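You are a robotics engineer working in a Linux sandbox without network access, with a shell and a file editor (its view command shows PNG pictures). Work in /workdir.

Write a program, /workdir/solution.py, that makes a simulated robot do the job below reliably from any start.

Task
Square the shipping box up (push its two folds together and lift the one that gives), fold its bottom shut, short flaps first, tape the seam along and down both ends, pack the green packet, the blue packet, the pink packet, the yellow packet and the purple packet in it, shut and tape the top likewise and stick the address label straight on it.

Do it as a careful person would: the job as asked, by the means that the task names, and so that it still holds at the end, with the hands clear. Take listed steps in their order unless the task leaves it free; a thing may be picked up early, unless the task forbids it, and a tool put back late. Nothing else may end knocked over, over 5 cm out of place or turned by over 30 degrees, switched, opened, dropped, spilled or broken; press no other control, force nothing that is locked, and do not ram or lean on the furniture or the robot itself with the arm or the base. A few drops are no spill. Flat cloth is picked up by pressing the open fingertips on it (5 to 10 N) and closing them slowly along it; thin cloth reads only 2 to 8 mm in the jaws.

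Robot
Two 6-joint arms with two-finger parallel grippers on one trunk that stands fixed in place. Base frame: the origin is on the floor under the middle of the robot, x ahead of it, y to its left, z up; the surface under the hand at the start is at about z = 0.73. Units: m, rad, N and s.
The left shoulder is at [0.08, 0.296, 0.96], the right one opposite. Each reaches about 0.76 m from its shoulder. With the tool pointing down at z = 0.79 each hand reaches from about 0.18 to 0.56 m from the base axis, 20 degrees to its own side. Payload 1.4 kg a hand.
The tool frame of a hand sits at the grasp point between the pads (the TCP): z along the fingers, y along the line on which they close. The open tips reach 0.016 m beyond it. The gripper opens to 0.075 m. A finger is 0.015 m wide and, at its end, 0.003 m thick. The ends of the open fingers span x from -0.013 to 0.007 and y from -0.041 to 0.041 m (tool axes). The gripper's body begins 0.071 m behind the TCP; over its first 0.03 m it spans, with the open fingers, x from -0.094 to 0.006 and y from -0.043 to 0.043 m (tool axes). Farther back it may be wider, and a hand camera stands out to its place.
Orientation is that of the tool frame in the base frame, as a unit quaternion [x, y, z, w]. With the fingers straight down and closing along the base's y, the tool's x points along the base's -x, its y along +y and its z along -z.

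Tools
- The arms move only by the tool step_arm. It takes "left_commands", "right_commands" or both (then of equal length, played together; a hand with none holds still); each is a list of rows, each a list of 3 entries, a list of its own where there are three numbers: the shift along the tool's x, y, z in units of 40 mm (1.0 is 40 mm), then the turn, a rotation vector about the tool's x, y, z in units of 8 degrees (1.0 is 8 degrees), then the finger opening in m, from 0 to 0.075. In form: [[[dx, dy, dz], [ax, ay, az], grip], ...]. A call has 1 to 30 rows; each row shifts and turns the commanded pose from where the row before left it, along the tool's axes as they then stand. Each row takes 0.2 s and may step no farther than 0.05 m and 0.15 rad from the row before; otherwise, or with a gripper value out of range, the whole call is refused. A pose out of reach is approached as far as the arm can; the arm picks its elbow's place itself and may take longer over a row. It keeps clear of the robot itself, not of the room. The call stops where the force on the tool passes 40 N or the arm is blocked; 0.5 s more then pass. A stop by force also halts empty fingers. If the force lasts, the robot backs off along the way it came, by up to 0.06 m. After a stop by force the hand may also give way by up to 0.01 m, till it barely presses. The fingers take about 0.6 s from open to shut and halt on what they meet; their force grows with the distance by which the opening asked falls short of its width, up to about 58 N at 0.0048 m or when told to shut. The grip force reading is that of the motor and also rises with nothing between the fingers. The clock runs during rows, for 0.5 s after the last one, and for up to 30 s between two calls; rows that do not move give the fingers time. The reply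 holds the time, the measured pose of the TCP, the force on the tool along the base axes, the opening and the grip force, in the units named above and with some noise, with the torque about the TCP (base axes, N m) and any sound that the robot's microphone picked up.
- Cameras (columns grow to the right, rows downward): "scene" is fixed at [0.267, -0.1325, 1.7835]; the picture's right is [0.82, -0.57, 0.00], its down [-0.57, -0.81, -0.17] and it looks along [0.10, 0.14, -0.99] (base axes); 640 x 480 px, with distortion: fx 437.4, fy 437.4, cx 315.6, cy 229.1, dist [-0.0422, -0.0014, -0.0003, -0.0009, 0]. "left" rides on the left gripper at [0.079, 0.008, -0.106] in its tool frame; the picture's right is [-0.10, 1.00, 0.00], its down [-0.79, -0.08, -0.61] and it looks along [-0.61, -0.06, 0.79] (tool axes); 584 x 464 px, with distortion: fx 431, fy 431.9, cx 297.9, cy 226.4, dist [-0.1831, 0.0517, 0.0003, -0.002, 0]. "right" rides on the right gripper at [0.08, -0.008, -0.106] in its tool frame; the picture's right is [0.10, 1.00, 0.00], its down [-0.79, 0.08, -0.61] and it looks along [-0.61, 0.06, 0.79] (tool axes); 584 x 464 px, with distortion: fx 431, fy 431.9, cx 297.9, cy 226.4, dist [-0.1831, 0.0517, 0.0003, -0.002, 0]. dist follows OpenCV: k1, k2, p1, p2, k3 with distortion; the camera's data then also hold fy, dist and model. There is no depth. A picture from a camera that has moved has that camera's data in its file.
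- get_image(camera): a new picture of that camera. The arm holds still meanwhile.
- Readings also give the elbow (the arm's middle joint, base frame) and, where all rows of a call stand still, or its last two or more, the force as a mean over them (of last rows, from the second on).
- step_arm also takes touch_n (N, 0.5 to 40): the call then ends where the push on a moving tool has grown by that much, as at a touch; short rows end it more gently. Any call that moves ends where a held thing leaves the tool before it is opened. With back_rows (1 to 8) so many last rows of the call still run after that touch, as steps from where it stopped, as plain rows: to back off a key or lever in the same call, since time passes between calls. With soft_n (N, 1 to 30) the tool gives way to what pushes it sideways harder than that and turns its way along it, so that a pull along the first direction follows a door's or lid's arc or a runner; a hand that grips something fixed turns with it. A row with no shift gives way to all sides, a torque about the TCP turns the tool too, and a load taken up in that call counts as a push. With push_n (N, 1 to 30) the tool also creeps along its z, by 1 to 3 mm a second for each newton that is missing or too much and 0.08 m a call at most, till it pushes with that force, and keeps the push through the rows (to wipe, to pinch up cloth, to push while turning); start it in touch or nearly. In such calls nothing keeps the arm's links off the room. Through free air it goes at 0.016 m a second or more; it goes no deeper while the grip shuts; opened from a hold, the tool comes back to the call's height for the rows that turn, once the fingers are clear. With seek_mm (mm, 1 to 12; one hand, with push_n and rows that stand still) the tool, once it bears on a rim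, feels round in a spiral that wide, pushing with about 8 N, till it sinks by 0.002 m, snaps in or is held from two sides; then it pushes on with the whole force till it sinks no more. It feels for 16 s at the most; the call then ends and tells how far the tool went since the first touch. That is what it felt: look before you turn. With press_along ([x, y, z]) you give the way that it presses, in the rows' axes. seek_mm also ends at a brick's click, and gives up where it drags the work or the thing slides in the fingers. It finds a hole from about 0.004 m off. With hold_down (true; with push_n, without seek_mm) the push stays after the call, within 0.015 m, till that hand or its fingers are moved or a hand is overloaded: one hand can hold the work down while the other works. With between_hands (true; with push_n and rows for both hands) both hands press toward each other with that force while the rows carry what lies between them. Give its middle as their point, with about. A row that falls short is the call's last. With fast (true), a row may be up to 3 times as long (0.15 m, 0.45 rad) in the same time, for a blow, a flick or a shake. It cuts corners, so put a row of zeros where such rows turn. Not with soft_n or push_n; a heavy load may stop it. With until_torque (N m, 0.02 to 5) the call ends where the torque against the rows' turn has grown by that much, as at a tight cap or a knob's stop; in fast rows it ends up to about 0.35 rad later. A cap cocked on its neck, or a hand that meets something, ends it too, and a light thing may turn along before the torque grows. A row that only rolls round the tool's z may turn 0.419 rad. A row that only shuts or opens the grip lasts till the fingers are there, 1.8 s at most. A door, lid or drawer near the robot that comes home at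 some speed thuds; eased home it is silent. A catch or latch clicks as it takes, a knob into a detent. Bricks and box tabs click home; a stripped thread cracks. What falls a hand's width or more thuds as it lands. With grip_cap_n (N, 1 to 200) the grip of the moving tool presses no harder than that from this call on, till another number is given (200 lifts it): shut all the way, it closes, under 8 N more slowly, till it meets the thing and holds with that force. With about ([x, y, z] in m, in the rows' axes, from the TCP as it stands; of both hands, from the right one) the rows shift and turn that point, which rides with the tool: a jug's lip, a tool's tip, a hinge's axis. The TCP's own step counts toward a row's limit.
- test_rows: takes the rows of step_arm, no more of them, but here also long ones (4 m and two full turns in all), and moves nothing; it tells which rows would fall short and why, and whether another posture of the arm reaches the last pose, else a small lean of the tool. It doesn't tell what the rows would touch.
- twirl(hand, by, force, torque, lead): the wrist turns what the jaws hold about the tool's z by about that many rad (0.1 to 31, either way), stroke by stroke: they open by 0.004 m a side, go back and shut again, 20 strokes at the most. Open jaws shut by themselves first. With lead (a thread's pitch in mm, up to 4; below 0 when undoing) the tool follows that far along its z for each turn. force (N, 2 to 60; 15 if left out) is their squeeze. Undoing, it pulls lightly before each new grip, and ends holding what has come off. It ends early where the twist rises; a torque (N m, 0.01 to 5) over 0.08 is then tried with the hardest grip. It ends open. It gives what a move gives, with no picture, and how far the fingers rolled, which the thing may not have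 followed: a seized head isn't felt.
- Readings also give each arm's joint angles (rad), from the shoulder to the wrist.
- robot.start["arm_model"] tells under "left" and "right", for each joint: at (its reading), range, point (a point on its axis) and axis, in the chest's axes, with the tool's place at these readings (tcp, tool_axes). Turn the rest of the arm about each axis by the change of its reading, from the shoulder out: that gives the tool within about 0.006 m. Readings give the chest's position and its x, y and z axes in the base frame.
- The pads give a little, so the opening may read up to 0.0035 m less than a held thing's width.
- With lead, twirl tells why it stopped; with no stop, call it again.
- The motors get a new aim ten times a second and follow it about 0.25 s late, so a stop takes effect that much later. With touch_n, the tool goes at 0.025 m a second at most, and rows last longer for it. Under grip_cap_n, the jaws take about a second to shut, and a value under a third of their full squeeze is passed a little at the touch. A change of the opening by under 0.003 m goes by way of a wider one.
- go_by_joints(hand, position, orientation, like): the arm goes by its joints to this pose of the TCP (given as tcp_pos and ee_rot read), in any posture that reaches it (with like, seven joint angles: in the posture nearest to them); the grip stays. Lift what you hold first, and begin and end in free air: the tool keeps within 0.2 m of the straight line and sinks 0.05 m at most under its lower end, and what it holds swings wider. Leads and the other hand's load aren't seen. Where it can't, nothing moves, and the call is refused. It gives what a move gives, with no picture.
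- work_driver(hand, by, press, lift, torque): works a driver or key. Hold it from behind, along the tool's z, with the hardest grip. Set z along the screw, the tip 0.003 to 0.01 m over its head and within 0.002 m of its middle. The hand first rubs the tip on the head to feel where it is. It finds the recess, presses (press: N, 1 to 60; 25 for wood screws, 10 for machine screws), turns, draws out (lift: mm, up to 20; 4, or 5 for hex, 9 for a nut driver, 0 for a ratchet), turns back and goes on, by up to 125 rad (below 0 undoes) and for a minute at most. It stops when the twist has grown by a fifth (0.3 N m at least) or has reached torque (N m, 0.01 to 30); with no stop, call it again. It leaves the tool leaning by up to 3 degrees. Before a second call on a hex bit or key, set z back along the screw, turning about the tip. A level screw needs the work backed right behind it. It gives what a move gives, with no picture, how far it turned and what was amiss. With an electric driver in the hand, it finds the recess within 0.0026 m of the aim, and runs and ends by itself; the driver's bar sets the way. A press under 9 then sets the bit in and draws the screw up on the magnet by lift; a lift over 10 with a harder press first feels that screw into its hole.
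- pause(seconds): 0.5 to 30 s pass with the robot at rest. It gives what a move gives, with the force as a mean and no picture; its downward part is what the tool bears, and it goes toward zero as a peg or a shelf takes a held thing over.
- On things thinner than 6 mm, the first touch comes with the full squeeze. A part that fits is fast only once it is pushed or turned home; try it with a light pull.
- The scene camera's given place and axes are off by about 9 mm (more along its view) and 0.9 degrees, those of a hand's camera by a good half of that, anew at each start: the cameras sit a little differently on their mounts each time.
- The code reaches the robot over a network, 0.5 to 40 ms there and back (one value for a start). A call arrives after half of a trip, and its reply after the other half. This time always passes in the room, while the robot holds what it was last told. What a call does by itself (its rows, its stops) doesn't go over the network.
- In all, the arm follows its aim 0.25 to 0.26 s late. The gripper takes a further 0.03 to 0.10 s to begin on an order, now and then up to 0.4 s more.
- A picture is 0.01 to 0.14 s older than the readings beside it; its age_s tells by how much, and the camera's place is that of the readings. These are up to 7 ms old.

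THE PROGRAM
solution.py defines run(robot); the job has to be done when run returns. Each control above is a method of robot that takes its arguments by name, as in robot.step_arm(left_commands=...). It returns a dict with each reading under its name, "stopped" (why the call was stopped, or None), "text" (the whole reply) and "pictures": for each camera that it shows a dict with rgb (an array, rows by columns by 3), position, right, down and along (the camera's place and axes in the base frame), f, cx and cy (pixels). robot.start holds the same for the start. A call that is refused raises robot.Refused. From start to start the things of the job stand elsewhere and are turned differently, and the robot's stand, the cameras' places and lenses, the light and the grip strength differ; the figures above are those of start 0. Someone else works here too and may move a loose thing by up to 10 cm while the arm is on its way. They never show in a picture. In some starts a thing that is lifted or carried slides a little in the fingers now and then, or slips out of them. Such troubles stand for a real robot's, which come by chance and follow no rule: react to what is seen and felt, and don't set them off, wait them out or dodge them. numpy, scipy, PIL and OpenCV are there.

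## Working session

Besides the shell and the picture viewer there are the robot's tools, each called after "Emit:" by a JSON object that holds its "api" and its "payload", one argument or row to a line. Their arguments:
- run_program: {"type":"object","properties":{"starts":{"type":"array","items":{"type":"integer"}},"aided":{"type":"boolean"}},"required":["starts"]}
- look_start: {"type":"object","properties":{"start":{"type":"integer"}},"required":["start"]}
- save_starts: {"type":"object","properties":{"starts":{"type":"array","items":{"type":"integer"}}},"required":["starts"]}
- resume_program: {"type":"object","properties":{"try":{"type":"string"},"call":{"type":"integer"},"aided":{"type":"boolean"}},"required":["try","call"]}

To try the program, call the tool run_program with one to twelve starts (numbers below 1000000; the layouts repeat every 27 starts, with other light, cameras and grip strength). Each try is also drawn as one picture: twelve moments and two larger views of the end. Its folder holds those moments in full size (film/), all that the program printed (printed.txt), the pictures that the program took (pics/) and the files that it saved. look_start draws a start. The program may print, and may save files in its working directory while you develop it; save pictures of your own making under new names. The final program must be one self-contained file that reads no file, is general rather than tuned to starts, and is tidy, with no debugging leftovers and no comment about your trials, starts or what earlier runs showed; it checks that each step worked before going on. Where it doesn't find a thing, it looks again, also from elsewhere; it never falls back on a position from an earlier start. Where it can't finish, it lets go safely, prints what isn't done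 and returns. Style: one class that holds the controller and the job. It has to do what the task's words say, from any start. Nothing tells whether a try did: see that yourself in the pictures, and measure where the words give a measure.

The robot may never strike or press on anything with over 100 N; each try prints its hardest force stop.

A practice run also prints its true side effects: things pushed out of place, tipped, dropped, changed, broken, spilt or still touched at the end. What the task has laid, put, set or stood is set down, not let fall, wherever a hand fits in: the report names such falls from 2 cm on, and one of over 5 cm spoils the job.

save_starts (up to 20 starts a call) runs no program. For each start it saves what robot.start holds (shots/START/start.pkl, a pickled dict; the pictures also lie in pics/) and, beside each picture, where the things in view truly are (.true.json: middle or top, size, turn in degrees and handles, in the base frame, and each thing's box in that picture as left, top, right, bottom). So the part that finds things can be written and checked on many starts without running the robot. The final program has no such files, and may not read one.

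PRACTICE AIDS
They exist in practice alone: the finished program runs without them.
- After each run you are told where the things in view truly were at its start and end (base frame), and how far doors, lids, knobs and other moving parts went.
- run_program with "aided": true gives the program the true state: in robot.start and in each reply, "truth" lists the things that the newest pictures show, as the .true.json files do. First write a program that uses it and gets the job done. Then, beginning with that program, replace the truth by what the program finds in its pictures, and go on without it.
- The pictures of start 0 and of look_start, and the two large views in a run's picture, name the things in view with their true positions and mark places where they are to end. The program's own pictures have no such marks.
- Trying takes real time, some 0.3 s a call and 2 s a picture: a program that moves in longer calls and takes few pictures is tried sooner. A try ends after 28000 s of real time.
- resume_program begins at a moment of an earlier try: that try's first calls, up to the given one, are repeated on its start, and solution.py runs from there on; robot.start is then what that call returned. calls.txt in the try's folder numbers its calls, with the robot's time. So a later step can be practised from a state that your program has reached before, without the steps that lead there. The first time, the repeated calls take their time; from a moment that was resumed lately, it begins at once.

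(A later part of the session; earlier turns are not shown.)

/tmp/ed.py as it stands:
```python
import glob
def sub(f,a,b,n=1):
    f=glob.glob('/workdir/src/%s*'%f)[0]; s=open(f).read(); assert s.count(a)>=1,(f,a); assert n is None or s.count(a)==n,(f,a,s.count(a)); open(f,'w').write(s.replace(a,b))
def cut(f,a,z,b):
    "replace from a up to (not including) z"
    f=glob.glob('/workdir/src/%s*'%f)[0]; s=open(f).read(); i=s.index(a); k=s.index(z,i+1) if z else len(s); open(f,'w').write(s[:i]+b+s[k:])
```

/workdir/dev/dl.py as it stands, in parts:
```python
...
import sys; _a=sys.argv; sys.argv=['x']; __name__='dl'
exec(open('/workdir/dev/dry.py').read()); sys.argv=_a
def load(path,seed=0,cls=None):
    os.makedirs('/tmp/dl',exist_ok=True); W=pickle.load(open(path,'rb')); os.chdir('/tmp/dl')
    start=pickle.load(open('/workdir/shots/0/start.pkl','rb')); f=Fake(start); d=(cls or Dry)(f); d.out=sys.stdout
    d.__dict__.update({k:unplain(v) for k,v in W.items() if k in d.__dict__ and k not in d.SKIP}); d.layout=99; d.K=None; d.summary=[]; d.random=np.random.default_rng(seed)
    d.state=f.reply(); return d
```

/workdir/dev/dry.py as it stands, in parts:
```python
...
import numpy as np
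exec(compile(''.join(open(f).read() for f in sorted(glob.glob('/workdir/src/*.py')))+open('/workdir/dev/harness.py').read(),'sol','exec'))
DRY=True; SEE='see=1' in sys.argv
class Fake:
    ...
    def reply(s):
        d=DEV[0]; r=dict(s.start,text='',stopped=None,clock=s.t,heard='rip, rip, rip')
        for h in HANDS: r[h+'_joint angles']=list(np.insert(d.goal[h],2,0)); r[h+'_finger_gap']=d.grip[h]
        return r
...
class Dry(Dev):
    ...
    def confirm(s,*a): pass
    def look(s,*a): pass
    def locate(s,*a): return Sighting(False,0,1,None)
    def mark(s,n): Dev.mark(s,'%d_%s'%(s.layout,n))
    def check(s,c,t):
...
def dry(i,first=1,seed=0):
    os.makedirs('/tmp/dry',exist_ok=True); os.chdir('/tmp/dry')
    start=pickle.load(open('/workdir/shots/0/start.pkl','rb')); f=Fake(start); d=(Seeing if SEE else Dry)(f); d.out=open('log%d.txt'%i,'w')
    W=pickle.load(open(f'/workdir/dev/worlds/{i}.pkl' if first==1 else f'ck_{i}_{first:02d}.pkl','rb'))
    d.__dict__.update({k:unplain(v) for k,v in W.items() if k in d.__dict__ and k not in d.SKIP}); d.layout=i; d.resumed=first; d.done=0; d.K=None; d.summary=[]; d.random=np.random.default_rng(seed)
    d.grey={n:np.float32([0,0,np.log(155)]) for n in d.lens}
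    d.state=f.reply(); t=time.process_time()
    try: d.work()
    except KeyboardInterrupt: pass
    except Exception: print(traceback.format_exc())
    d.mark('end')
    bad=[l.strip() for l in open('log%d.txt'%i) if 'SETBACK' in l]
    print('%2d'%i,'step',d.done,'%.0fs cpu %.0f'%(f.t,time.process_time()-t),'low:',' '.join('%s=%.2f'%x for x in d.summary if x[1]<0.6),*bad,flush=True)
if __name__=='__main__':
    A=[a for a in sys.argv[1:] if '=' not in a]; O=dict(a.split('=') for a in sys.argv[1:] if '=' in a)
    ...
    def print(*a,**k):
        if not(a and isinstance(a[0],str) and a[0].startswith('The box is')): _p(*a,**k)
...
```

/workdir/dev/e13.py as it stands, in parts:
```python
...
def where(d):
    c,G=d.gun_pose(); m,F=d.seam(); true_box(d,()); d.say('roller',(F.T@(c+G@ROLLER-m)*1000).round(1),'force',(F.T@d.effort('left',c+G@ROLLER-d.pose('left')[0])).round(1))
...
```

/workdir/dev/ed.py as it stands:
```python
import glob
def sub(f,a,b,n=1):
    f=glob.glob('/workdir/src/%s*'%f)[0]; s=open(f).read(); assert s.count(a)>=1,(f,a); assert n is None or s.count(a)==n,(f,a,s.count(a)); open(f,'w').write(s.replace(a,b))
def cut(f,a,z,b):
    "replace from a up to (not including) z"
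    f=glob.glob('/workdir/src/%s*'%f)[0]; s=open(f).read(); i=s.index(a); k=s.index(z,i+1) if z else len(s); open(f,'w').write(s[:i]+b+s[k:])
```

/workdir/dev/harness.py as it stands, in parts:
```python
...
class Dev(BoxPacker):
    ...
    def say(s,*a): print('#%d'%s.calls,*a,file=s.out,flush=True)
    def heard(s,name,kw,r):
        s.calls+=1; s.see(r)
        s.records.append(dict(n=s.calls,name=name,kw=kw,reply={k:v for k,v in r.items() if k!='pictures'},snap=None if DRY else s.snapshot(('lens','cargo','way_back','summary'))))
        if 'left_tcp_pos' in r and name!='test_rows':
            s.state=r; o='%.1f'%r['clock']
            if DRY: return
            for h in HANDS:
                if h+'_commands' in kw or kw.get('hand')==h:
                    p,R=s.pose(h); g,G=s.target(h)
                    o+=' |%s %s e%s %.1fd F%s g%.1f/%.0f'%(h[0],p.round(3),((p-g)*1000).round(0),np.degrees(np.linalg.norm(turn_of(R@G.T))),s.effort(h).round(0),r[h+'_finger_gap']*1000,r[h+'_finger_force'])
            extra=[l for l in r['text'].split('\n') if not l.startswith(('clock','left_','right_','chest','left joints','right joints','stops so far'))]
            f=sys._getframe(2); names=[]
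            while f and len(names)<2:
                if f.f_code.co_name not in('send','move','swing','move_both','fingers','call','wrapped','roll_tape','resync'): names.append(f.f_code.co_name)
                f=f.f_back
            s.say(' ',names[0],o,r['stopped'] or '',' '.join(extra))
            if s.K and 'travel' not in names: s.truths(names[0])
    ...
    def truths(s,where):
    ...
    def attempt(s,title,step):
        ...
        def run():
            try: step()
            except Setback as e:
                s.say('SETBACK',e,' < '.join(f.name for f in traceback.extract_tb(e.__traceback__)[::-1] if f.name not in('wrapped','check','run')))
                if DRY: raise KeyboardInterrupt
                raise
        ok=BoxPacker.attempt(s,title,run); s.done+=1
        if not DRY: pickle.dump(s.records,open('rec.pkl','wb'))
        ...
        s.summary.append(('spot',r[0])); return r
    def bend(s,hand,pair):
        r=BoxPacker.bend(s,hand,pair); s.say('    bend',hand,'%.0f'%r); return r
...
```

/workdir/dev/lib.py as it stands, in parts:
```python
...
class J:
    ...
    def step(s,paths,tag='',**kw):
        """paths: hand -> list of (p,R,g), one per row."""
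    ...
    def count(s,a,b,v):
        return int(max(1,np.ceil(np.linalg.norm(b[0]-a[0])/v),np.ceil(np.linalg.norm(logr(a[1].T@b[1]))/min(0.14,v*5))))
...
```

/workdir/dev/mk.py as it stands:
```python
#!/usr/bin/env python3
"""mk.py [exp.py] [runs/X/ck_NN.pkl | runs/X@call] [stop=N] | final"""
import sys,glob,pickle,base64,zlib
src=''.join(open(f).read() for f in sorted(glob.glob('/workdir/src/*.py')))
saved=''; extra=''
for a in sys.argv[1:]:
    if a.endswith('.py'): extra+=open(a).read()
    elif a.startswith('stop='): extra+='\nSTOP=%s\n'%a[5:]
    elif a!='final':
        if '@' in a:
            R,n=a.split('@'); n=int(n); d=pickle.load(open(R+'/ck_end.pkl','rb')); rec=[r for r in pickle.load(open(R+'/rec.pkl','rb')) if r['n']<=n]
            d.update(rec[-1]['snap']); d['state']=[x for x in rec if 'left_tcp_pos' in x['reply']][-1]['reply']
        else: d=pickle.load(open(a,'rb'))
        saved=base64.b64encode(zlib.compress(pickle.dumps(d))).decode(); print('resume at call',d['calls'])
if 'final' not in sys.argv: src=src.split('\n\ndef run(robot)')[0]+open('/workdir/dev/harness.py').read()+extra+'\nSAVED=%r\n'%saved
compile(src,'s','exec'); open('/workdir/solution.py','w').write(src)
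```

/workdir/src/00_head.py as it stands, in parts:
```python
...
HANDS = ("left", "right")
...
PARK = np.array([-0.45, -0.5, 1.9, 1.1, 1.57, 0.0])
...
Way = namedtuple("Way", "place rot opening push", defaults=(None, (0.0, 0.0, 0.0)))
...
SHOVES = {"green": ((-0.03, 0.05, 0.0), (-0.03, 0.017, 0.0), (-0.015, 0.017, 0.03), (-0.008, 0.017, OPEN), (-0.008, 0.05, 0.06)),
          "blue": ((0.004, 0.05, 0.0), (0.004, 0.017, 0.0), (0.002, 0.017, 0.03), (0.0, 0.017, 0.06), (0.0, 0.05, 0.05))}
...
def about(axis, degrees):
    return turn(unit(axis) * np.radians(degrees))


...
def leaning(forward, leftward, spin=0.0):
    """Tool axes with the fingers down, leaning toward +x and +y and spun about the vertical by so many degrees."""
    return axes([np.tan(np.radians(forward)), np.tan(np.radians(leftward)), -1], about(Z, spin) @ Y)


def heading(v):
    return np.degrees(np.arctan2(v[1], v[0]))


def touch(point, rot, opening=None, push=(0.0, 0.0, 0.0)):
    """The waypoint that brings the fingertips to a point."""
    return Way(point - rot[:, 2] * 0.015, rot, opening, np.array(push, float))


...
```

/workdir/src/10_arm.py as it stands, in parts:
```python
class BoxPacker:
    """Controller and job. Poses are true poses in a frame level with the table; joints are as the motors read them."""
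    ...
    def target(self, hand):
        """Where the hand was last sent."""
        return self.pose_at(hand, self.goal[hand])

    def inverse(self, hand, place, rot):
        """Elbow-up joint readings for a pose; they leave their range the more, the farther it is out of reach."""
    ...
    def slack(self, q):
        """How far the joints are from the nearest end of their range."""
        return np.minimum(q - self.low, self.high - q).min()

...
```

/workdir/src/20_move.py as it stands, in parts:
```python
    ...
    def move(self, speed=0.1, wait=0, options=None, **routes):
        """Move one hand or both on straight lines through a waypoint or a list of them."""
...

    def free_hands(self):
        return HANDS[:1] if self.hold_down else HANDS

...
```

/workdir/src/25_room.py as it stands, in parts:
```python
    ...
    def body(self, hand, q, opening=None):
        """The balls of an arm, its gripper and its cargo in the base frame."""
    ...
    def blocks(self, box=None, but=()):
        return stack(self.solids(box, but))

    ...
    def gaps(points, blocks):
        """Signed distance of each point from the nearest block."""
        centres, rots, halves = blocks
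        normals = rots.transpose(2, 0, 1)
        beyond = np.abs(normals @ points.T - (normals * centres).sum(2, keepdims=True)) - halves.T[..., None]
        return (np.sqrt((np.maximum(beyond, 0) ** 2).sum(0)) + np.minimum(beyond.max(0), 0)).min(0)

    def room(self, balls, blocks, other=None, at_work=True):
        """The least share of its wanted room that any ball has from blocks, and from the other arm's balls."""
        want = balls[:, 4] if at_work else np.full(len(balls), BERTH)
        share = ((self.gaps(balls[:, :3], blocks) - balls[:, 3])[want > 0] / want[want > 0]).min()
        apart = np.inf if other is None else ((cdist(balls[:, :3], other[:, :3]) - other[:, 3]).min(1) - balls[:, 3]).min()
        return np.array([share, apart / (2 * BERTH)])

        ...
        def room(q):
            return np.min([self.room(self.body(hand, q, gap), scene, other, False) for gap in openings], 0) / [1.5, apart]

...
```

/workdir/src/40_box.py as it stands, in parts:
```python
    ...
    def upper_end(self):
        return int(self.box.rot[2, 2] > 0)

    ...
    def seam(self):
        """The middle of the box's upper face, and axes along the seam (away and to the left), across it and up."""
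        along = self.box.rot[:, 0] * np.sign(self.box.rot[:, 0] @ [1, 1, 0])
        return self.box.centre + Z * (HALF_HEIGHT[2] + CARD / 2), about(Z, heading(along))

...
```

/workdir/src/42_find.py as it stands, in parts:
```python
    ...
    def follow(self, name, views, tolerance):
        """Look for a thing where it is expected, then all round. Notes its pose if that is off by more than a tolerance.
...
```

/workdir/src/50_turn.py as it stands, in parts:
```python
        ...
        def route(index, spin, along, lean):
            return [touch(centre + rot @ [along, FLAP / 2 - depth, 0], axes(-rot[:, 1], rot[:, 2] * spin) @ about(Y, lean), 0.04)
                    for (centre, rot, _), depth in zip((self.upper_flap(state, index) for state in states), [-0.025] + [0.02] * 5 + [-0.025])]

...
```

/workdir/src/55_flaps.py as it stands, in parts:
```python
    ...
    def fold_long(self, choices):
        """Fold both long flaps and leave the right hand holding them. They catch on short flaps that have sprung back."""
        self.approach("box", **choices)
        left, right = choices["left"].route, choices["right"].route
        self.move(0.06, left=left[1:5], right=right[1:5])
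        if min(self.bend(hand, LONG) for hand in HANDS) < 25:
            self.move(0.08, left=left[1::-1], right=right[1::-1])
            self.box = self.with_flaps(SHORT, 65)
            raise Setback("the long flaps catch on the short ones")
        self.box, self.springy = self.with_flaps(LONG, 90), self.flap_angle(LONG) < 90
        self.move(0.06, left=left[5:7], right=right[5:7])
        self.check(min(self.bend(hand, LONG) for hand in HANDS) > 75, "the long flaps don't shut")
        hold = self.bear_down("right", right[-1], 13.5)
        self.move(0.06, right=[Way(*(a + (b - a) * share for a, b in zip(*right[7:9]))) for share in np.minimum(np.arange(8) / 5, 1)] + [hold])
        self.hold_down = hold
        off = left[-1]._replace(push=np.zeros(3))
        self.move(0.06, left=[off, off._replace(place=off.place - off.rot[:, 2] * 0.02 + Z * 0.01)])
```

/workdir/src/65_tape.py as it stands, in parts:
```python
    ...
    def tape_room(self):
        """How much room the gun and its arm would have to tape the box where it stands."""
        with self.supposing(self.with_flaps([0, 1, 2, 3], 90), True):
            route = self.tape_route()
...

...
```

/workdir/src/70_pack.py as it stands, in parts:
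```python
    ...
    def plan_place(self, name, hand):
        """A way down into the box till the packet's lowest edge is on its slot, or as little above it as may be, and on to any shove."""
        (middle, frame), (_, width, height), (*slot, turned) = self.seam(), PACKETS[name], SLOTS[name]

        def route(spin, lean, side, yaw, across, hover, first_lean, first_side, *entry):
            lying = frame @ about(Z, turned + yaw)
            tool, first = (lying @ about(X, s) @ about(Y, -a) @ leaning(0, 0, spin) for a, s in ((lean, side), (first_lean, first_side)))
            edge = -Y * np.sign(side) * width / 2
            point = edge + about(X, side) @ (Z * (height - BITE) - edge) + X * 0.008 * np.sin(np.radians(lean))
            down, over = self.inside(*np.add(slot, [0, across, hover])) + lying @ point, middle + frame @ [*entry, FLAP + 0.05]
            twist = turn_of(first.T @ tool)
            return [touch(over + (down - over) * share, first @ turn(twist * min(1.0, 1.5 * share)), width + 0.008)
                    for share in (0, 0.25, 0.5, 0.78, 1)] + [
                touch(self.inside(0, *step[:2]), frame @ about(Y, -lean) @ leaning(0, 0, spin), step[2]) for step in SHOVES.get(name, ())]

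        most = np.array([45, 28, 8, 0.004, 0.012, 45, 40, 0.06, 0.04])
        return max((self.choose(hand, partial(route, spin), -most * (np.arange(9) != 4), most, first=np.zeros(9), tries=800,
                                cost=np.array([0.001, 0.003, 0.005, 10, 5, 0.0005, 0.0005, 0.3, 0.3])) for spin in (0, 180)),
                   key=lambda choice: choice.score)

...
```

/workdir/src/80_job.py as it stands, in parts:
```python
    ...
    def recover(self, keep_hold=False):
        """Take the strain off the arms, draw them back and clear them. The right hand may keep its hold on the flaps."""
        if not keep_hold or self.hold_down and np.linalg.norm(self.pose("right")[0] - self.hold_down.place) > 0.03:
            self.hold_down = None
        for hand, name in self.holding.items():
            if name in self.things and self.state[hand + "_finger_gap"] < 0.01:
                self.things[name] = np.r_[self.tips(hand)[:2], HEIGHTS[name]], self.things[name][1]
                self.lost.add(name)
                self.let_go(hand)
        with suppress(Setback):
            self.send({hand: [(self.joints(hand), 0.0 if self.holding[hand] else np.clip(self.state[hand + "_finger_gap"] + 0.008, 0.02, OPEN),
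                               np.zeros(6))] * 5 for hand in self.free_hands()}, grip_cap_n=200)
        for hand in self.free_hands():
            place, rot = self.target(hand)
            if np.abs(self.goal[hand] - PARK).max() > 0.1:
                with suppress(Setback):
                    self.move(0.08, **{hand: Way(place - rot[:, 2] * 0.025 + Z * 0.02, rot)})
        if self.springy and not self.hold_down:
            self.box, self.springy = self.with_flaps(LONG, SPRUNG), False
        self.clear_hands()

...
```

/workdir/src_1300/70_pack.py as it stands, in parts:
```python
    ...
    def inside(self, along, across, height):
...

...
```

```bash
cd /workdir; python3 - <<'E'
p='dev/harness.py'; s=open(p).read()
a="""                if DRY: raise KeyboardInterrupt
                raise
"""
assert s.count(a)==1
s=s.replace(a,a+"""            except Exception:
                s.say('SETBACK CRASH',traceback.format_exc())
                if DRY: raise KeyboardInterrupt
                raise
""")
a="            if DRY: return\n"
s=s.replace(a,"            if DRY or kw.get('seconds')==0.5: return\n")
a="""    def bend(s,hand,pair):"""
s=s.replace(a,"""    def recover(s,keep_hold=False):
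        s.say('RECOVER',keep_hold,bool(s.hold_down))
        try: BoxPacker.recover(s,keep_hold)
        except Exception as e:
            s.say('SETBACK in recover',e if isinstance(e,Setback) else traceback.format_exc()); raise
    def aim_tape(s):
        BoxPacker.aim_tape(s); s.say('VEER',s.veer,'room %.2f'%s.tape_room()); s.summary.append(('tape',s.tape_room()))
"""+a)
open(p,'w').write(s)
p='dev/dry.py'; s=open(p).read()
s=s.replace("r[h+'_finger_gap']=d.grip[h]","r[h+'_finger_gap']=max(d.grip[h],0.02*(d.holding[h] not in(None,'label')))")
s=s.replace("    def look(s,*a): pass\n","    def look(s,*a): pass\n    def follow(s,*a): return 1,False\n")
open(p,'w').write(s)
E
(timeout 560 python3 dev/dry.py 0 9 see=1 > /tmp/d0.txt 2>&1 &) ; timeout 560 python3 dev/dry.py 22 3 see=1; sleep 5; cat /tmp/d0.txt; cat dev/x1.py
```

```text
22 step 15 671s cpu 261 low: grasp=0.51
 3 step 2 144s cpu 74 low:  #72 SETBACK a pose is out of the left arm's reach posture < move < fold_long < seal
 0 step 5 344s cpu 166 low: grasp=-1.42 #178 SETBACK there is no room to get at the green packet approach < approach < grasp < fetch < pack
 9 step 5 312s cpu 144 low: grasp=-1.85 #167 SETBACK there is no room to get at the green packet approach < approach < grasp < fetch < pack
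# logs tape sounds in small steps on the bottom seam, and takes pictures of the taped ends
FINE=(0,)
def roll_tape(s,speed,*places):
    if s.upper_end() not in FINE or DRY: r=BoxPacker.roll_tape(s,speed,*places); s.lastplace=places[-1]; return r
    out=[]
    for p in places:
        p=np.r_[p,0,0][:5]; a=np.r_[getattr(s,'lastplace',p),0,0][:5]
        n=int(np.linalg.norm((p-a)[:2])/0.009)+1 if p[4]>3 and a[4]>3 else 1
        for k in range(1,n+1): out+=BoxPacker.roll_tape(s,speed,tuple(a+(p-a)*k/n))
        s.lastplace=tuple(p)
    return out
Dev.roll_tape=roll_tape
def clear_hands(s):
    had=s.holding['left']=='gun'
    BoxPacker.clear_hands(s)
    if had and s.flap_angle(LONG)>80 and not DRY and not s.springy:
        m,F=s.seam(); s.say('TAPEPICS'); s.look('scene')
        for hand,sg in(('right',-1),('left',1)):
            s.peek(hand,m+F@[sg*END,0,-0.03],heading(F@([1,0.7,0] if sg<0 else [-0.8,-1,0])))
        s.park()
Dev.clear_hands=clear_hands
```

```bash
cd /workdir; grep -v '^#[0-9]*     see' /tmp/dry/log0.txt | tail -22 | cut -c1-220; echo; grep -v '^#[0-9]*     see' /tmp/dry/log3.txt | tail -12 | cut -c1-220; echo; tail -30 /tmp/dry/log9.txt | cut -c1-200
```

```text
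#72 APPROACH fold_long box right 0.87 [ 0.07 54.   49.98 69.1  19.97] left 0.76 [125.46 -30.75  66.18  34.46 -14.72 -44.51  35.45 -20.24]
#76     bend left 46
#76     bend right 46
#77     bend left 88
#77     bend right 88
#83 VEER 0 room 1.50
#83 APPROACH take_gun gun left 1.50 
#109 STEP 3 laying the tape gun down t=227 cpu=101
#117 STEP 4 turning the box over t=248 cpu=102
#118 SPOT roll_box 0.91 [  0.39   0.16 107.  ] room 1.69 {'left': 1.0, 'right': 0.91} 1.3s
#118 APPROACH carry_box box left 1.00 [-33.72 -11.31  20.92] right 0.91 [-23.56  23.77  28.49]
#125 SPOT roll_box 1.00 [  0.38   0.11 115.  ] room 1.74 {'right': 1.0, 'left': 1.0} 0.7s
#125 APPROACH carry_box box right 1.00 [ 47.34 -29.55  37.31] left 1.00 [-54.03 -15.63 -42.  ]
#132 STEP 5 packing the green packet t=282 cpu=115
#133 SPOT bring_box 1.00 [ 0.349  0.093 79.872] room 1.09 {'right': 1.0, 'left': 1.0} 0.9s
#133 APPROACH steer box left 1.00 [ -0.08 -14.87]
#141 APPROACH drag green left 1.00 [ -0.    -0.   -24.99 -48.29  50.87  34.12]
#151 APPROACH drag green left 1.00 [ -0.    -0.   -29.24 -46.13  36.4   23.86]
#160 APPROACH drag green left 1.00 [ -0.    -0.   -48.55 -47.44  36.38  40.02]
#169 APPROACH drag green left 1.00 [ -0.    -0.   -89.42 -42.36  35.     4.15]
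#178 APPROACH grasp green right -1.42 [-35.   -10.56   1.88]
#178 SETBACK there is no room to get at the green packet approach < approach < grasp < fetch < pack

#47 STEP 2 sealing the bottom t=86 cpu=30
#48 APPROACH fold_short box right 1.00 [187.51 -11.19  70.    60.    19.11 -12.46   1.79  -0.83] left 1.00 [144.2   33.14  41.14  41.16  18.66 -18.88  -6.61  -3.94]
#52     bend left 141
#52     bend right 141
#55 SPOT bring_box 0.79 [ 0.352  0.098 38.634] room 1.50 {'right': 0.8, 'left': 0.79, 'hold': 0.99} 16.6s
#55 APPROACH steer box right 1.00 [ -0.08 -32.58]
#66 APPROACH fold_long box right 0.80 [ 0.08 54.   43.04 62.4  16.44] left 0.79 [135.67 -39.72  46.09  17.56   4.74  -2.34  36.48 -19.52]
#70     bend left 46
#70     bend right 46
#71     bend left 88
#71     bend right 88
#72 SETBACK a pose is out of the left arm's reach posture < move < fold_long < seal

#128     see box 1 0.01 no merit 0.68 seen 0.64 off [-27. -28.   0.] 
#128     see box 1 0.01 no merit 1.10 seen 0.61 off [-20. -16.   0.] 
#128     see label 1 0.01 no merit 0.00 seen 0.00 off [9. 6. 0.] 
#128     see purple 1 0.01 no merit 0.00 seen 0.00 off [12. 21.  0.] 
#131     see box 1 0.01 SURE merit 2.76 seen 1.00 off [0. 0. 0.] 
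#131     see box 1 0.01 no merit 0.68 seen 1.00 off [-31. -24.   0.] 
#131     see box 1 0.01 SURE merit 2.44 seen 1.00 off [-14. -11.   0.] 
#131 APPROACH drag green left 1.00 [ 0.    0.    0.   -2.71 32.5  32.5 ]
#135     see green 2 0.01 SURE merit 2.92 seen 0.96 off [ 0. -0.  0.] 
#135     see box 1 0.01 SURE merit 2.73 seen 1.00 off [0. 0. 0.] 
#138     see box 1 0.01 SURE merit 2.70 seen 1.00 off [-0. -1.  0.] 
#140     see box 1 0.01 SURE merit 2.72 seen 1.00 off [0. 0. 0.] 
#140 APPROACH drag green left 1.00 [ 0.    0.    0.   -4.09 32.5  32.5 ]
#144     see green 2 0.01 SURE merit 2.94 seen 0.94 off [ 0. -0.  0.] 
#144     see box 1 0.01 SURE merit 2.70 seen 1.00 off [-0. -1.  0.] 
#147     see box 1 0.01 SURE merit 2.72 seen 1.00 off [-0. -0.  0.] 
#149     see box 1 0.01 SURE merit 2.73 seen 1.00 off [0. 0. 0.] 
#149 APPROACH drag green left 1.00 [ 0.    0.    0.   -2.38 32.5  32.5 ]
#153     see green 2 0.01 SURE merit 2.93 seen 0.94 off [ 0. -0.  0.] 
#153     see box 1 0.01 SURE merit 2.72 seen 1.00 off [-0. -1.  0.] 
#156     see green 1 0.01 no merit 0.00 seen 0.00 off [-3. 27.  0.] 
#156     see box 1 0.01 SURE merit 2.70 seen 0.99 off [-0. -1.  0.] 
#158     see box 1 0.01 SURE merit 2.73 seen 1.00 off [0. 0. 0.] 
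#158 APPROACH drag green left 1.00 [ 0.    0.    0.   -4.31 32.5  32.5 ]
#162     see green 2 0.01 SURE merit 2.92 seen 0.94 off [0. 0. 0.] 
#162     see box 1 0.01 SURE merit 2.70 seen 1.00 off [-0. -1.  0.] 
#165     see box 1 0.01 SURE merit 2.73 seen 1.00 off [0. 0. 0.] 
#167     see box 1 0.01 SURE merit 2.73 seen 1.00 off [0. 0. 0.] 
#167 APPROACH grasp green right -1.85 [-35.    13.52  11.17]
#167 SETBACK there is no room to get at the green packet approach < approach < grasp < fetch < pack
```

```bash
cd /workdir; cat dev/dl.py; cat > /tmp/t1.py <<'E'
exec(open('/workdir/dev/dl.py').read())
for L in (0,9,22):
    d=load('/tmp/dry/ck_%d_%s.pkl'%(L,'end' if L!=22 else '06'))
    print(L,d.box.centre,heading(d.seam()[1][:,0]),d.things.get('green',[0])[0])
    name='green' if L!=22 else 'blue'
    for h in HANDS:
        c=d.plan_place(name,h); print(h,'%.2f'%c.score,c.values, 'slack %.2f'%(d.slack(c.path)/0.12),[round(d.room(d.body(h,q,w.opening),d.blocks()).min(),2) for q,w in zip(c.path,c.route)])
E
python3 /tmp/t1.py
```

```text
# exec me: d=load(layout, step) gives a dry Dev at a checkpoint
import sys; _a=sys.argv; sys.argv=['x']; __name__='dl'
exec(open('/workdir/dev/dry.py').read()); sys.argv=_a
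def load(path,seed=0,cls=None):
    os.makedirs('/tmp/dl',exist_ok=True); W=pickle.load(open(path,'rb')); os.chdir('/tmp/dl')
    start=pickle.load(open('/workdir/shots/0/start.pkl','rb')); f=Fake(start); d=(cls or Dry)(f); d.out=sys.stdout
    d.__dict__.update({k:unplain(v) for k,v in W.items() if k in d.__dict__ and k not in d.SKIP}); d.layout=99; d.K=None; d.summary=[]; d.random=np.random.default_rng(seed)
    d.state=f.reply(); return d
0 [0.349 0.091 0.782] 79.28363660656474 [0.284 0.288 0.746]
left -0.05 [-19.126   1.636   0.087   0.003   0.002 -14.916   7.46    0.043  -0.008] slack 0.42 [np.float64(9.23), np.float64(5.76), np.float64(2.25), np.float64(0.04), np.float64(0.04), np.float64(0.04), np.float64(0.05), np.float64(0.05), np.float64(0.06), np.float64(0.05)]
right 0.37 [  4.898  -1.086   1.875   0.001   0.001  14.721 -12.432  -0.006  -0.026] slack 1.79 [np.float64(7.77), np.float64(5.96), np.float64(3.13), np.float64(0.68), np.float64(0.51), np.float64(0.44), np.float64(0.42), np.float64(0.52), np.float64(0.52), np.float64(0.69)]
9 [0.351 0.089 0.782] 80.31246943583467 [0.359 0.298 0.746]
left -0.04 [-19.225  -0.071   0.495  -0.001   0.006 -22.463   7.886  -0.002  -0.007] slack 1.04 [np.float64(7.71), np.float64(4.71), np.float64(1.71), np.float64(0.19), np.float64(0.04), np.float64(0.04), np.float64(0.04), np.float64(0.05), np.float64(0.05), np.float64(0.04)]
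right 0.32 [ 4.964  1.01   4.115  0.002  0.004 39.691 -9.501  0.    -0.019] slack 1.83 [np.float64(5.25), np.float64(4.01), np.float64(2.58), np.float64(0.71), np.float64(0.47), np.float64(0.44), np.float64(0.42), np.float64(0.51), np.float64(0.51), np.float64(0.68)]
22 [0.363 0.091 0.782] 79.18829880984991 0
left 0.05 [ -6.411 -18.936  -0.681   0.004   0.004 -24.509 -19.542   0.003  -0.001] slack 6.13 [np.float64(6.95), np.float64(4.63), np.float64(2.28), np.float64(0.51), np.float64(0.24), np.float64(0.39), np.float64(0.23), np.float64(0.23), np.float64(0.2), np.float64(0.39)]
right 0.48 [  4.004 -24.01   -2.514  -0.001   0.004  28.145 -30.946   0.047  -0.001] slack 2.12 [np.float64(5.98), np.float64(3.7), np.float64(1.61), np.float64(1.01), np.float64(0.88), np.float64(0.84), np.float64(0.64), np.float64(0.64), np.float64(0.65), np.float64(0.84)]
```

```bash
cd /workdir; sed -n '/def fetch/,$p' /tmp/src_055/70_pack.py; grep -n "def shove" -A16 /tmp/src_055/70_pack.py; cat > /tmp/t1.py <<'E'
exec(open('/workdir/dev/dl.py').read())
d=load('/tmp/dry/ck_0_end.pkl')
m,F=d.seam()
def worst(h,q,op):
    B=d.body(h,q,op); w=B[:,4]; ok=w>0; g=(d.gaps(B[:,:3],d.blocks())-B[:,3]); sh=np.where(ok,g/np.maximum(w,1e-9),9); i=sh.argmin()
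    return '%.2f ball %d/%d at %s r %.3f'%(sh[i],i,len(B),((B[i,:3]-d.inside(0,0,0))@F).round(3),B[i,3])
for h in HANDS:
    c=d.plan_place('green',h); print(h,c.values,c.path[4])
    for q,w in zip(c.path,c.route): print('  ',worst(h,q,w.opening))
S=dict(SHOVES); SHOVES.clear()
for h in HANDS:
    c=d.plan_place('green',h); print(h,c.score,c.values,c.path[4])
    for q,w in zip(c.path,c.route): print('  ',worst(h,q,w.opening))
E
python3 /tmp/t1.py
```

```text
    def fetch(self, name):
        """Carry a packet from the table into its slot, with whichever hand does it best."""
        places = {hand: self.plan_place(name, hand) for hand in HANDS}
        wanted = np.clip(max(place.score for place in places.values()) - 0.05, 0.05, 0.35)
        places = {hand: place for hand, place in places.items() if place.score > wanted}
        self.check(places, "there is no way into the box for the " + NAMES[name])
        for _ in range(4):
            picks = {hand: self.plan_pick(name, hand, self.things[name]) for hand in places}
            hand = max(picks, key=lambda hand: min(picks[hand].score, places[hand].score + 0.2))
            if picks[hand].score > 0.5:
                break
            self.drag(name, lambda pose: max(self.plan_pick(name, hand, pose, tries=24).score for hand in places))
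        self.travel(OTHER[hand], PARK)
        self.grasp(name, hand, picks[hand])
        self.set_down(hand, places[hand])
        along, across, height, turned = SLOTS[name]
        if name == "green":
            self.shove(hand, places[hand].route[-1].rot)
            across = (WIDTH - PACKETS[name][1]) / 2 - 0.002
        self.things[name] = self.inside(along, across, height + PACKETS[name][2] / 2), self.seam()[1] @ about(Z, turned)
        self.move(0.14, **{hand: places[hand].route[-2::-1]})

    def pack(self, name):
        """See a packet into the box."""
        self.take_stock()
        if not self.packed and not self.in_box(name):
            self.bring_box([0.32, 0.05, 68], [0.4, 0.2, 90], (0.35, 0.09, 80), self.pack_room, self.plan_short)
        if name in self.lost:
            self.take_stock(name)
        if not self.in_box(name):
            self.fetch(name)
        self.take_stock(name)
        self.check(self.in_box(name), "the %s isn't in the box" % NAMES[name])
        centre, rot = self.things.pop(name)
        self.packed[name] = (self.box.rot.T @ (centre - self.box.centre), self.box.rot.T @ rot)
94:    def shove(self, hand, tool):
95-        """Push the first packet against the near wall, where the hand can't set it down, by opening the fingers beside it."""
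96-        for part in ([(0.008, 0.048, None), (-0.03, 0.048, 0.0)], [(-0.03, 0.017, 0.0), (-0.015, 0.017, 0.03), (-0.008, 0.017, OPEN)]):
97-            self.move(0.06, 1, **{hand: [touch(self.inside(0, across, height), tool, opening) for across, height, opening in part]})
98-
99-    def in_box(self, name):
100-        return np.all(np.abs((self.things[name][0] - self.box.centre) @ self.box.rot)[:2] < (LENGTH / 2, WIDTH / 2))
101-
102-    def pack_room(self):
103-        """How well the box stands for packing: across the robot's front, where both hands reach down into it."""
104-        off = np.abs([self.box.centre[0] - 0.355, self.box.centre[1] - 0.09, heading(self.seam()[1][:, 0]) - 79]) / [0.03, 0.06, 8]
105-        return 1.5 - 0.5 * off.max()
106-
107-    def fetch(self, name):
108-        """Carry a packet from the table into its slot, with whichever hand does it best."""
109-        places = {hand: self.plan_place(name, hand) for hand in HANDS}
110-        wanted = np.clip(max(place.score for place in places.values()) - 0.05, 0.05, 0.35)
left [-19.126   1.636   0.087   0.003   0.002 -14.916   7.46    0.043  -0.008] [ 0.592  0.518  2.03   0.466  1.251 -1.142]
   9.00 ball 0/174 at [ 0.047 -0.037  0.233] r 0.000
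   5.76 ball 137/174 at [ 0.141 -0.037  0.269] r 0.000
   2.25 ball 137/174 at [ 0.131 -0.03   0.213] r 0.000
   0.04 ball 137/174 at [ 0.119 -0.023  0.152] r 0.000
   0.04 ball 133/174 at [0.124 0.03  0.148] r 0.000
   0.04 ball 132/174 at [ 0.119 -0.008  0.156] r 0.000
   0.05 ball 132/174 at [ 0.119 -0.008  0.123] r 0.000
   0.05 ball 132/174 at [0.119 0.007 0.123] r 0.000
   0.06 ball 132/174 at [0.119 0.014 0.123] r 0.000
   0.05 ball 132/174 at [0.119 0.014 0.156] r 0.000
right [  4.898  -1.086   1.875   0.001   0.001  14.721 -12.432  -0.006  -0.026] [ 0.984  1.1    0.945  0.991  1.553 -0.433]
   7.77 ball 157/174 at [-0.336  0.164  0.317] r 0.040
   5.96 ball 146/174 at [-0.125  0.016  0.274] r 0.000
   3.13 ball 55/174 at [-0.013 -0.062  0.206] r 0.000
   0.68 ball 146/174 at [-0.109  0.024  0.177] r 0.000
   0.51 ball 148/174 at [-0.112  0.033  0.174] r 0.000
   0.44 ball 73/174 at [-0.013 -0.078  0.161] r 0.000
   0.42 ball 73/174 at [-0.013 -0.078  0.128] r 0.000
   0.52 ball 142/174 at [-0.112 -0.041  0.173] r 0.000
   0.52 ball 142/174 at [-0.112 -0.034  0.173] r 0.000
   0.69 ball 147/174 at [-0.11   0.016  0.182] r 0.000
left 0.9022724076260594 [ -0.096  -3.854   1.19   -0.004   0.006 -15.011  -8.095   0.001  -0.006] [0.526 0.461 2.123 0.478 1.591 1.93 ]
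   7.81 ball 121/174 at [0.118 0.062 0.305] r 0.000
   5.17 ball 120/174 at [0.105 0.06  0.24 ] r 0.000
   2.36 ball 120/174 at [0.098 0.062 0.2  ] r 0.000
   1.15 ball 121/174 at [0.092 0.067 0.175] r 0.000
   1.01 ball 121/174 at [0.092 0.069 0.129] r 0.000
right 0.7383622293249869 [  3.446   2.466   1.379   0.002   0.006  43.648 -21.458   0.017   0.   ] [ 0.966  1.174  0.778  1.136  1.506 -0.439]
   4.04 ball 146/174 at [-0.133  0.023  0.242] r 0.000
   3.45 ball 146/174 at [-0.129  0.029  0.233] r 0.000
   2.57 ball 53/174 at [-0.013  0.063  0.199] r 0.000
   1.23 ball 146/174 at [-0.102  0.024  0.186] r 0.000
   0.84 ball 148/174 at [-0.108  0.024  0.185] r 0.000
```

```bash
cd /workdir; cat >> /tmp/t1.py <<'E'
print(d.low,d.high)
c=d.plan_place('green','left'); tool=c.route[-1].rot; print(F.T@tool)
for st in S['green']:
    w=touch(d.inside(0,*st[:2]),tool,st[2]); q=d.inverse('left',*w[:2]); print(q,worst('left',q,st[2]))
E
python3 /tmp/t1.py | tail -9
```

```text
[-2.583 -1.536  0.4   -1.536  0.035 -2.059] [3.019 2.059 3.054 1.536 3.107 2.059]
[[ 1.    -0.008 -0.016]
 [-0.008 -0.999 -0.047]
 [-0.016  0.047 -0.999]]
[ 0.697  0.619  1.725  0.733  1.582 -1.069] 0.67 ball 81/174 at [ 0.006 -0.074  0.162] r 0.000
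[ 0.697  0.689  1.758  0.629  1.582 -1.069] -0.44 ball 172/174 at [-0.076 -0.083  0.208] r 0.033
[ 0.716  0.651  1.829  0.597  1.583 -1.05 ] -0.13 ball 172/174 at [-0.077 -0.068  0.207] r 0.033
[ 0.725  0.633  1.861  0.583  1.584 -1.041] 0.15 ball 172/174 at [-0.078 -0.06   0.207] r 0.033
[ 0.725  0.558  1.828  0.69   1.584 -1.041] 1.19 ball 140/174 at [0.101 0.019 0.165] r 0.000
```

```bash
cd /workdir; python3 - <<'E'
exec(open('dev/ed.py').read())
sub('70',"def route(spin, lean, side, yaw, across, hover, first_lean, first_side, *entry):","def route(spin, lean, side, yaw, across, hover, first_lean, first_side, last_side, *entry):")
sub('70',"""            tool, first = (lying @ about(X, s) @ about(Y, -a) @ leaning(0, 0, spin) for a, s in ((lean, side), (first_lean, first_side)))
""","""            tool, first, last = (rot @ about(X, s) @ about(Y, -a) @ leaning(0, 0, spin)
                                 for rot, a, s in ((lying, lean, side), (lying, first_lean, first_side), (frame, lean, last_side)))
""")
sub('70',"""                    for share in (0, 0.25, 0.5, 0.78, 1)] + [
                touch(self.inside(0, *step[:2]), frame @ about(Y, -lean) @ leaning(0, 0, spin), step[2]) for step in SHOVES.get(name, ())]
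""","""                    for share in (0, 0.25, 0.5, 0.78, 1)] + [touch(self.inside(0, *step[:2]), last, step[2]) for step in SHOVES.get(name, ())]
""")
sub('70',"most = np.array([45, 28, 8, 0.004, 0.012, 45, 40, 0.06, 0.04])","most = np.array([45, 28, 8, 0.004, 0.012, 45, 40, 12, 0.06, 0.04])")
sub('70',"-most * (np.arange(9) != 4), most, first=np.zeros(9)","-most * (np.arange(10) != 4), most, first=0 * most")
sub('70',"0.0005, 0.0005, 0.3, 0.3]","0.0005, 0.0005, 0.004, 0.3, 0.3]")
sub('55',"""        off = left[-1]._replace(push=np.zeros(3))
        self.move(0.06, left=[off, off._replace(place=off.place - off.rot[:, 2] * 0.02 + Z * 0.01)])
""","""        self.back_off("left")
""")
sub('20',"    def free_hands(self):",'''    def back_off(self, hand):
        """Let a hand stop pushing and draw back a little: along its fingers, if it can, and upward."""
        place, rot = self.target(hand)
        shifts = [shift for shift in (Z * 0.015 - rot[:, 2] * 0.022, Z * 0.02) if self.slack(self.inverse(hand, place + shift, rot)) > 0.03]
        self.move(0.07, **{hand: [Way(place + shift, rot) for shift in [0 * Z] + shifts[:1]]})

    def free_hands(self):''')
sub('80',"""            place, rot = self.target(hand)
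            if np.abs(self.goal[hand] - PARK).max() > 0.1:
                with suppress(Setback):
                    self.move(0.08, **{hand: Way(place - rot[:, 2] * 0.025 + Z * 0.02, rot)})
""","""            if np.abs(self.goal[hand] - PARK).max() > 0.1:
                with suppress(Setback):
                    self.back_off(hand)
""")
E
cat > /tmp/t1.py <<'E'
exec(open('/workdir/dev/dl.py').read())
for L in (0,9):
  for seed in (0,1):
    d=load('/tmp/dry/ck_%d_%s.pkl'%(L,'end'),seed)
    for name in ('green','blue'):
      for h in HANDS:
        t=time.process_time(); c=d.plan_place(name,h); print(L,name,h,'%.2f'%c.score,c.values.round(3), 'slack %.2f'%(d.slack(c.path)/0.12),np.round([d.room(d.body(h,q,w.opening),d.blocks()).min() for q,w in zip(c.path,c.route)],1),'%.1fs'%(time.process_time()-t))
      d.packed['green']=(d.box.rot.T@(d.inside(0,0.058,0.016)-d.box.centre),d.box.rot.T@d.seam()[1]); d.things.pop('green',0)
E
python3 /tmp/t1.py
```

```text
0 green left 0.55 [ -3.451  -1.938   2.544  -0.003   0.002   5.169 -29.502 -10.582  -0.041   0.016] slack 4.75 [7.2 4.5 1.2 1.1 0.7 0.8 0.7 0.7 0.7 0.8] 2.2s
0 green right 0.53 [  3.749  -1.681   0.242   0.      0.008  22.942 -36.582  -4.699   0.031   0.028] slack 2.55 [5.9 4.1 0.9 0.8 0.8 0.8 0.7 0.7 0.6 0.8] 1.8s
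0 blue left 0.80 [ -1.648 -25.237   1.989   0.      0.009 -33.555 -21.944  -6.157   0.018  -0.023] slack 6.56 [6.  4.2 2.2 1.1 1.1 1.1 1.  1.  1.  1.1] 2.1s
0 blue right 0.50 [  4.091 -21.675   0.389   0.001  -0.     36.968 -15.243   0.4     0.019  -0.021] slack 3.09 [5.3 3.7 2.1 1.1 0.7 0.8 0.6 0.6 0.6 0.8] 2.1s
0 green left 0.57 [ -3.389  -1.83    5.777   0.      0.004  -0.081 -17.348 -10.718  -0.01   -0.015] slack 3.65 [8.7 5.9 2.7 1.  0.7 0.8 0.7 0.7 0.7 0.8] 2.1s
0 green right 0.58 [ 3.914 -1.906 -0.364  0.001  0.    38.461 27.909 -7.953  0.031  0.006] slack 2.26 [4.6 3.7 2.7 1.  0.7 0.8 0.7 0.7 0.7 0.8] 2.1s
0 blue left 0.80 [ -0.131 -23.516  -0.063   0.002   0.009   9.974  -7.933  -7.569   0.047  -0.037] slack 1.20 [9.8 6.4 1.1 1.  1.1 1.2 1.2 1.2 1.  1.2] 2.6s
0 blue right 0.51 [  4.061 -25.572   0.097  -0.      0.     39.397  28.448  -3.141   0.036   0.038] slack 3.67 [4.4 4.  1.8 0.8 0.7 0.8 0.7 0.7 0.7 0.8] 2.3s
9 green left 0.55 [ -3.331  -0.837   3.958  -0.001   0.008  -5.807 -30.223 -10.525  -0.033   0.018] slack 5.97 [7.5 4.7 1.3 1.1 0.8 0.8 0.7 0.7 0.7 0.8] 2.3s
9 green right 0.56 [  3.829   0.954  -0.033   0.003   0.006  34.74  -25.26   -5.183   0.036  -0.019] slack 1.44 [5.3 4.2 2.9 1.4 0.7 0.8 0.7 0.7 0.7 0.8] 2.0s
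9 blue left 0.84 [ -1.55  -23.917   0.377   0.      0.006 -24.997   5.334  -5.86   -0.041   0.008] slack 2.22 [7.5 5.6 2.3 1.1 1.1 1.1 1.1 1.1 1.1 1.1] 2.0s
9 blue right 0.46 [  4.227 -23.469  -1.429   0.001   0.002  45.    -36.649   1.251   0.017  -0.032] slack 3.02 [3.4 2.5 1.5 1.2 0.8 0.8 0.6 0.6 0.6 0.8] 2.8s
9 green left 0.59 [ -3.519  -4.551   6.229   0.      0.002   1.823 -14.461 -10.469  -0.007  -0.015] slack 2.86 [9.  6.  2.5 1.  0.7 0.8 0.7 0.7 0.7 0.8] 2.5s
9 green right 0.51 [  3.859   2.173  -4.09   -0.003   0.011  15.091 -40.     -4.311   0.015   0.007] slack 1.64 [6.3 4.2 1.9 1.1 0.7 0.8 0.7 0.7 0.7 0.8] 2.2s
9 blue left 0.80 [ -0.737 -25.825  -0.271  -0.002   0.01  -21.681   3.722  -6.174   0.003   0.022] slack 2.11 [8.  5.7 1.9 1.2 1.2 1.2 1.  1.1 1.1 1.2] 2.1s
9 blue right 0.45 [  4.287 -24.285  -4.619  -0.002   0.001  42.077   1.482   1.22    0.029   0.018] slack 3.05 [4.9 3.6 1.8 1.  0.6 0.8 0.6 0.6 0.6 0.8] 1.9s
```

```bash
cd /workdir; cat > dev/x2.py <<'E'
# pictures of the held gun; forced veer in some starts
def travel(s,hand,*a,**k):
    BoxPacker.travel(s,hand,*a,**k)
    if hand=='left' and s.holding['left']=='gun': s.look('left'); s.say('GUNPIC travel'); s.truths('x')
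Dev.travel=travel
def take_gun(s,c):
    BoxPacker.take_gun(s,c); s.look('left'); s.say('GUNPIC lifted'); s.truths('x')
Dev.take_gun=take_gun
def aim_tape(s):
    BoxPacker.aim_tape(s)
    if int(s.robot.start['pictures']['scene']['position'][0]*1e4)%3==0 and s.upper_end()==0:
        v=s.veer; s.veer=8
        if s.tape_room()<0.6: s.veer=v
    s.say('VEER',s.veer,'room %.2f'%s.tape_room())
Dev.aim_tape=aim_tape
E
(timeout 400 python3 dev/dry.py 0 3 > /tmp/d0.txt 2>&1 &) ; timeout 400 python3 dev/dry.py 9 first=5 see=1; sleep 2; cat /tmp/d0.txt; free -m
```

```text
 9 step 15 399s cpu 137 low: 
               total        used        free      shared  buff/cache   available
Mem:            3984         425        3509          13         281        3559
Swap:              0           0           0
```

```bash
cd /workdir; sleep 100; cat /tmp/d0.txt; ps aux --sort=-rss | head -4 | cut -c1-150; python3 dev/mk.py dev/x2.py; df -h /workdir | tail -1; du -sh runs
```

```text
 0 step 15 642s cpu 158 low: grasp=0.59
USER       PID %CPU %MEM    VSZ   RSS TTY      STAT START   TIME COMMAND
root         1  0.4  0.3  67576 14412 ?        S<Ll 12:09   0:55 /process_api --firecracker-init --addr 0.0.0.0:2024 --max-ws-buffer-size 32768 --bloc
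/dev/vda        252G  3.8G   78G   5% /
1.6G	runs
```

```bash
cd /workdir; grep -v '^#[0-9]*     ' /tmp/dry/log3.txt | tail -32 | cut -c1-160; cat /tmp/d0.txt; ls runs | tail -8
```

```text
#0 APPROACH take_gun gun left 1.00 [ 20.     0.48   0.   -30.  ]
#10 APPROACH slide_flat box left 1.00 [-0.03 -0.04 15.    0.    0.  ] right 1.00 [-0.03 -0.28 15.   20.    0.  ]
#17 APPROACH open_box box left 1.50  right 1.02 
#29 SPOT roll_box 0.96 [ 0.38  0.15 90.  ] room 2.85 {'right': 1.0, 'left': 0.96} 0.7s
#29 APPROACH carry_box box right 1.00 [ 89.62 -23.41  34.35] left 0.96 [102.91 -34.52 -42.  ]
#36 STEP 2 sealing the bottom t=95 cpu=11
#36 APPROACH fold_short box right 1.00 [164.89   2.12  41.44  49.28  24.29  15.51  -9.29  -9.92] left 1.00 [148.66  30.63  45.68  57.27  18.17 -13.73 -11.12  -7
#43 SPOT bring_box 0.79 [ 0.394  0.119 29.106] room 1.07 {'right': 0.83, 'left': 0.79, 'hold': 1.0} 17.8s
#43 APPROACH steer box right 1.00 [ -0.07 -55.62]
#50 APPROACH fold_long box right 0.83 [ 0.08 49.97 44.19 56.08 24.14] left 0.79 [120.   -22.73  44.33  46.78  29.85 -23.83  36.27  -6.04]
#57 VEER 0 room 1.07
#57 APPROACH take_gun gun left 1.50 
#80 STEP 3 laying the tape gun down t=222 cpu=45
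#88 STEP 4 turning the box over t=243 cpu=46
#88 SPOT roll_box 1.00 [  0.39   0.16 107.  ] room 2.75 {'left': 1.0, 'right': 1.0} 1.0s
#88 APPROACH carry_box box left 1.00 [-99.01  -4.49  36.54] right 1.00 [-24.03  29.94  29.18]
#95 SPOT roll_box 1.00 [  0.38   0.11 115.  ] room 1.78 {'right': 1.0, 'left': 1.0} 0.4s
#95 APPROACH carry_box box right 1.00 [103.09   2.65  40.  ] left 1.00 [-49.74 -18.9  -42.  ]
#102 STEP 5 packing the green packet t=291 cpu=49
#102 SPOT bring_box 1.00 [ 0.35  0.09 80.  ] room 1.42 {'right': 1.0, 'left': 1.0} 0.8s
#102 APPROACH steer box left 1.00 [-0.05 -7.51]
#109 APPROACH grasp green left 0.95 [-0.42 -1.49  4.51]
#121 STEP 6 packing the blue packet t=330 cpu=59
#121 APPROACH grasp blue left 0.95 [-0.1   0.47 -5.11]
#133 STEP 7 packing the pink packet t=355 cpu=65
#133 APPROACH grasp pink left 0.85 [33.33 -1.32 -3.92]
#143 STEP 8 packing the yellow packet t=376 cpu=72
#143 APPROACH grasp yellow right 0.54 [20.73 12.19  9.7 ]
#153 STEP 9 packing the purple packet t=396 cpu=77
#153 APPROACH grasp purple right 0.88 [25.09  0.05 -4.44]
#163 STEP 10 sealing the top t=421 cpu=86
#163 APPROACH fold_short box right 1.00 [143.55  28.16  61.22  56.95  23.7   24.28 -17.19   1.97] left 1.00 [163.65  11.79  48.05  59.32  20.21 -21.47   8.85 -1
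 0 step 15 642s cpu 158 low: grasp=0.59
054_start22
054_start9
055_start0
055_start10
055_start17
055_start22
055_start5
055_start9
```

```bash
cd /workdir; sleep 45; grep -v '^#[0-9]*     ' /tmp/dry/log3.txt | tail -8 | cut -c1-160; cat /tmp/d0.txt; pgrep -f dry.py; ls /tmp/dry/ck_3_10.pkl
```

```text
#184 APPROACH take_gun gun left 1.50 
#206 STEP 11 laying the tape gun down t=540 cpu=116
#214 STEP 12 sticking the label t=561 cpu=117
#214 APPROACH take_label label right 1.00 [40.]
#218 APPROACH stick_label box right 1.00 [40.]
#240 STEP 13 putting the gun back t=623 cpu=120
#240 APPROACH take_gun gun left 1.00 [20.]
#251 STEP 14 clearing the hands t=642 cpu=120
 0 step 15 642s cpu 158 low: grasp=0.59
 3 step 15 642s cpu 120 low: grasp=0.54
/tmp/dry/ck_3_10.pkl
```

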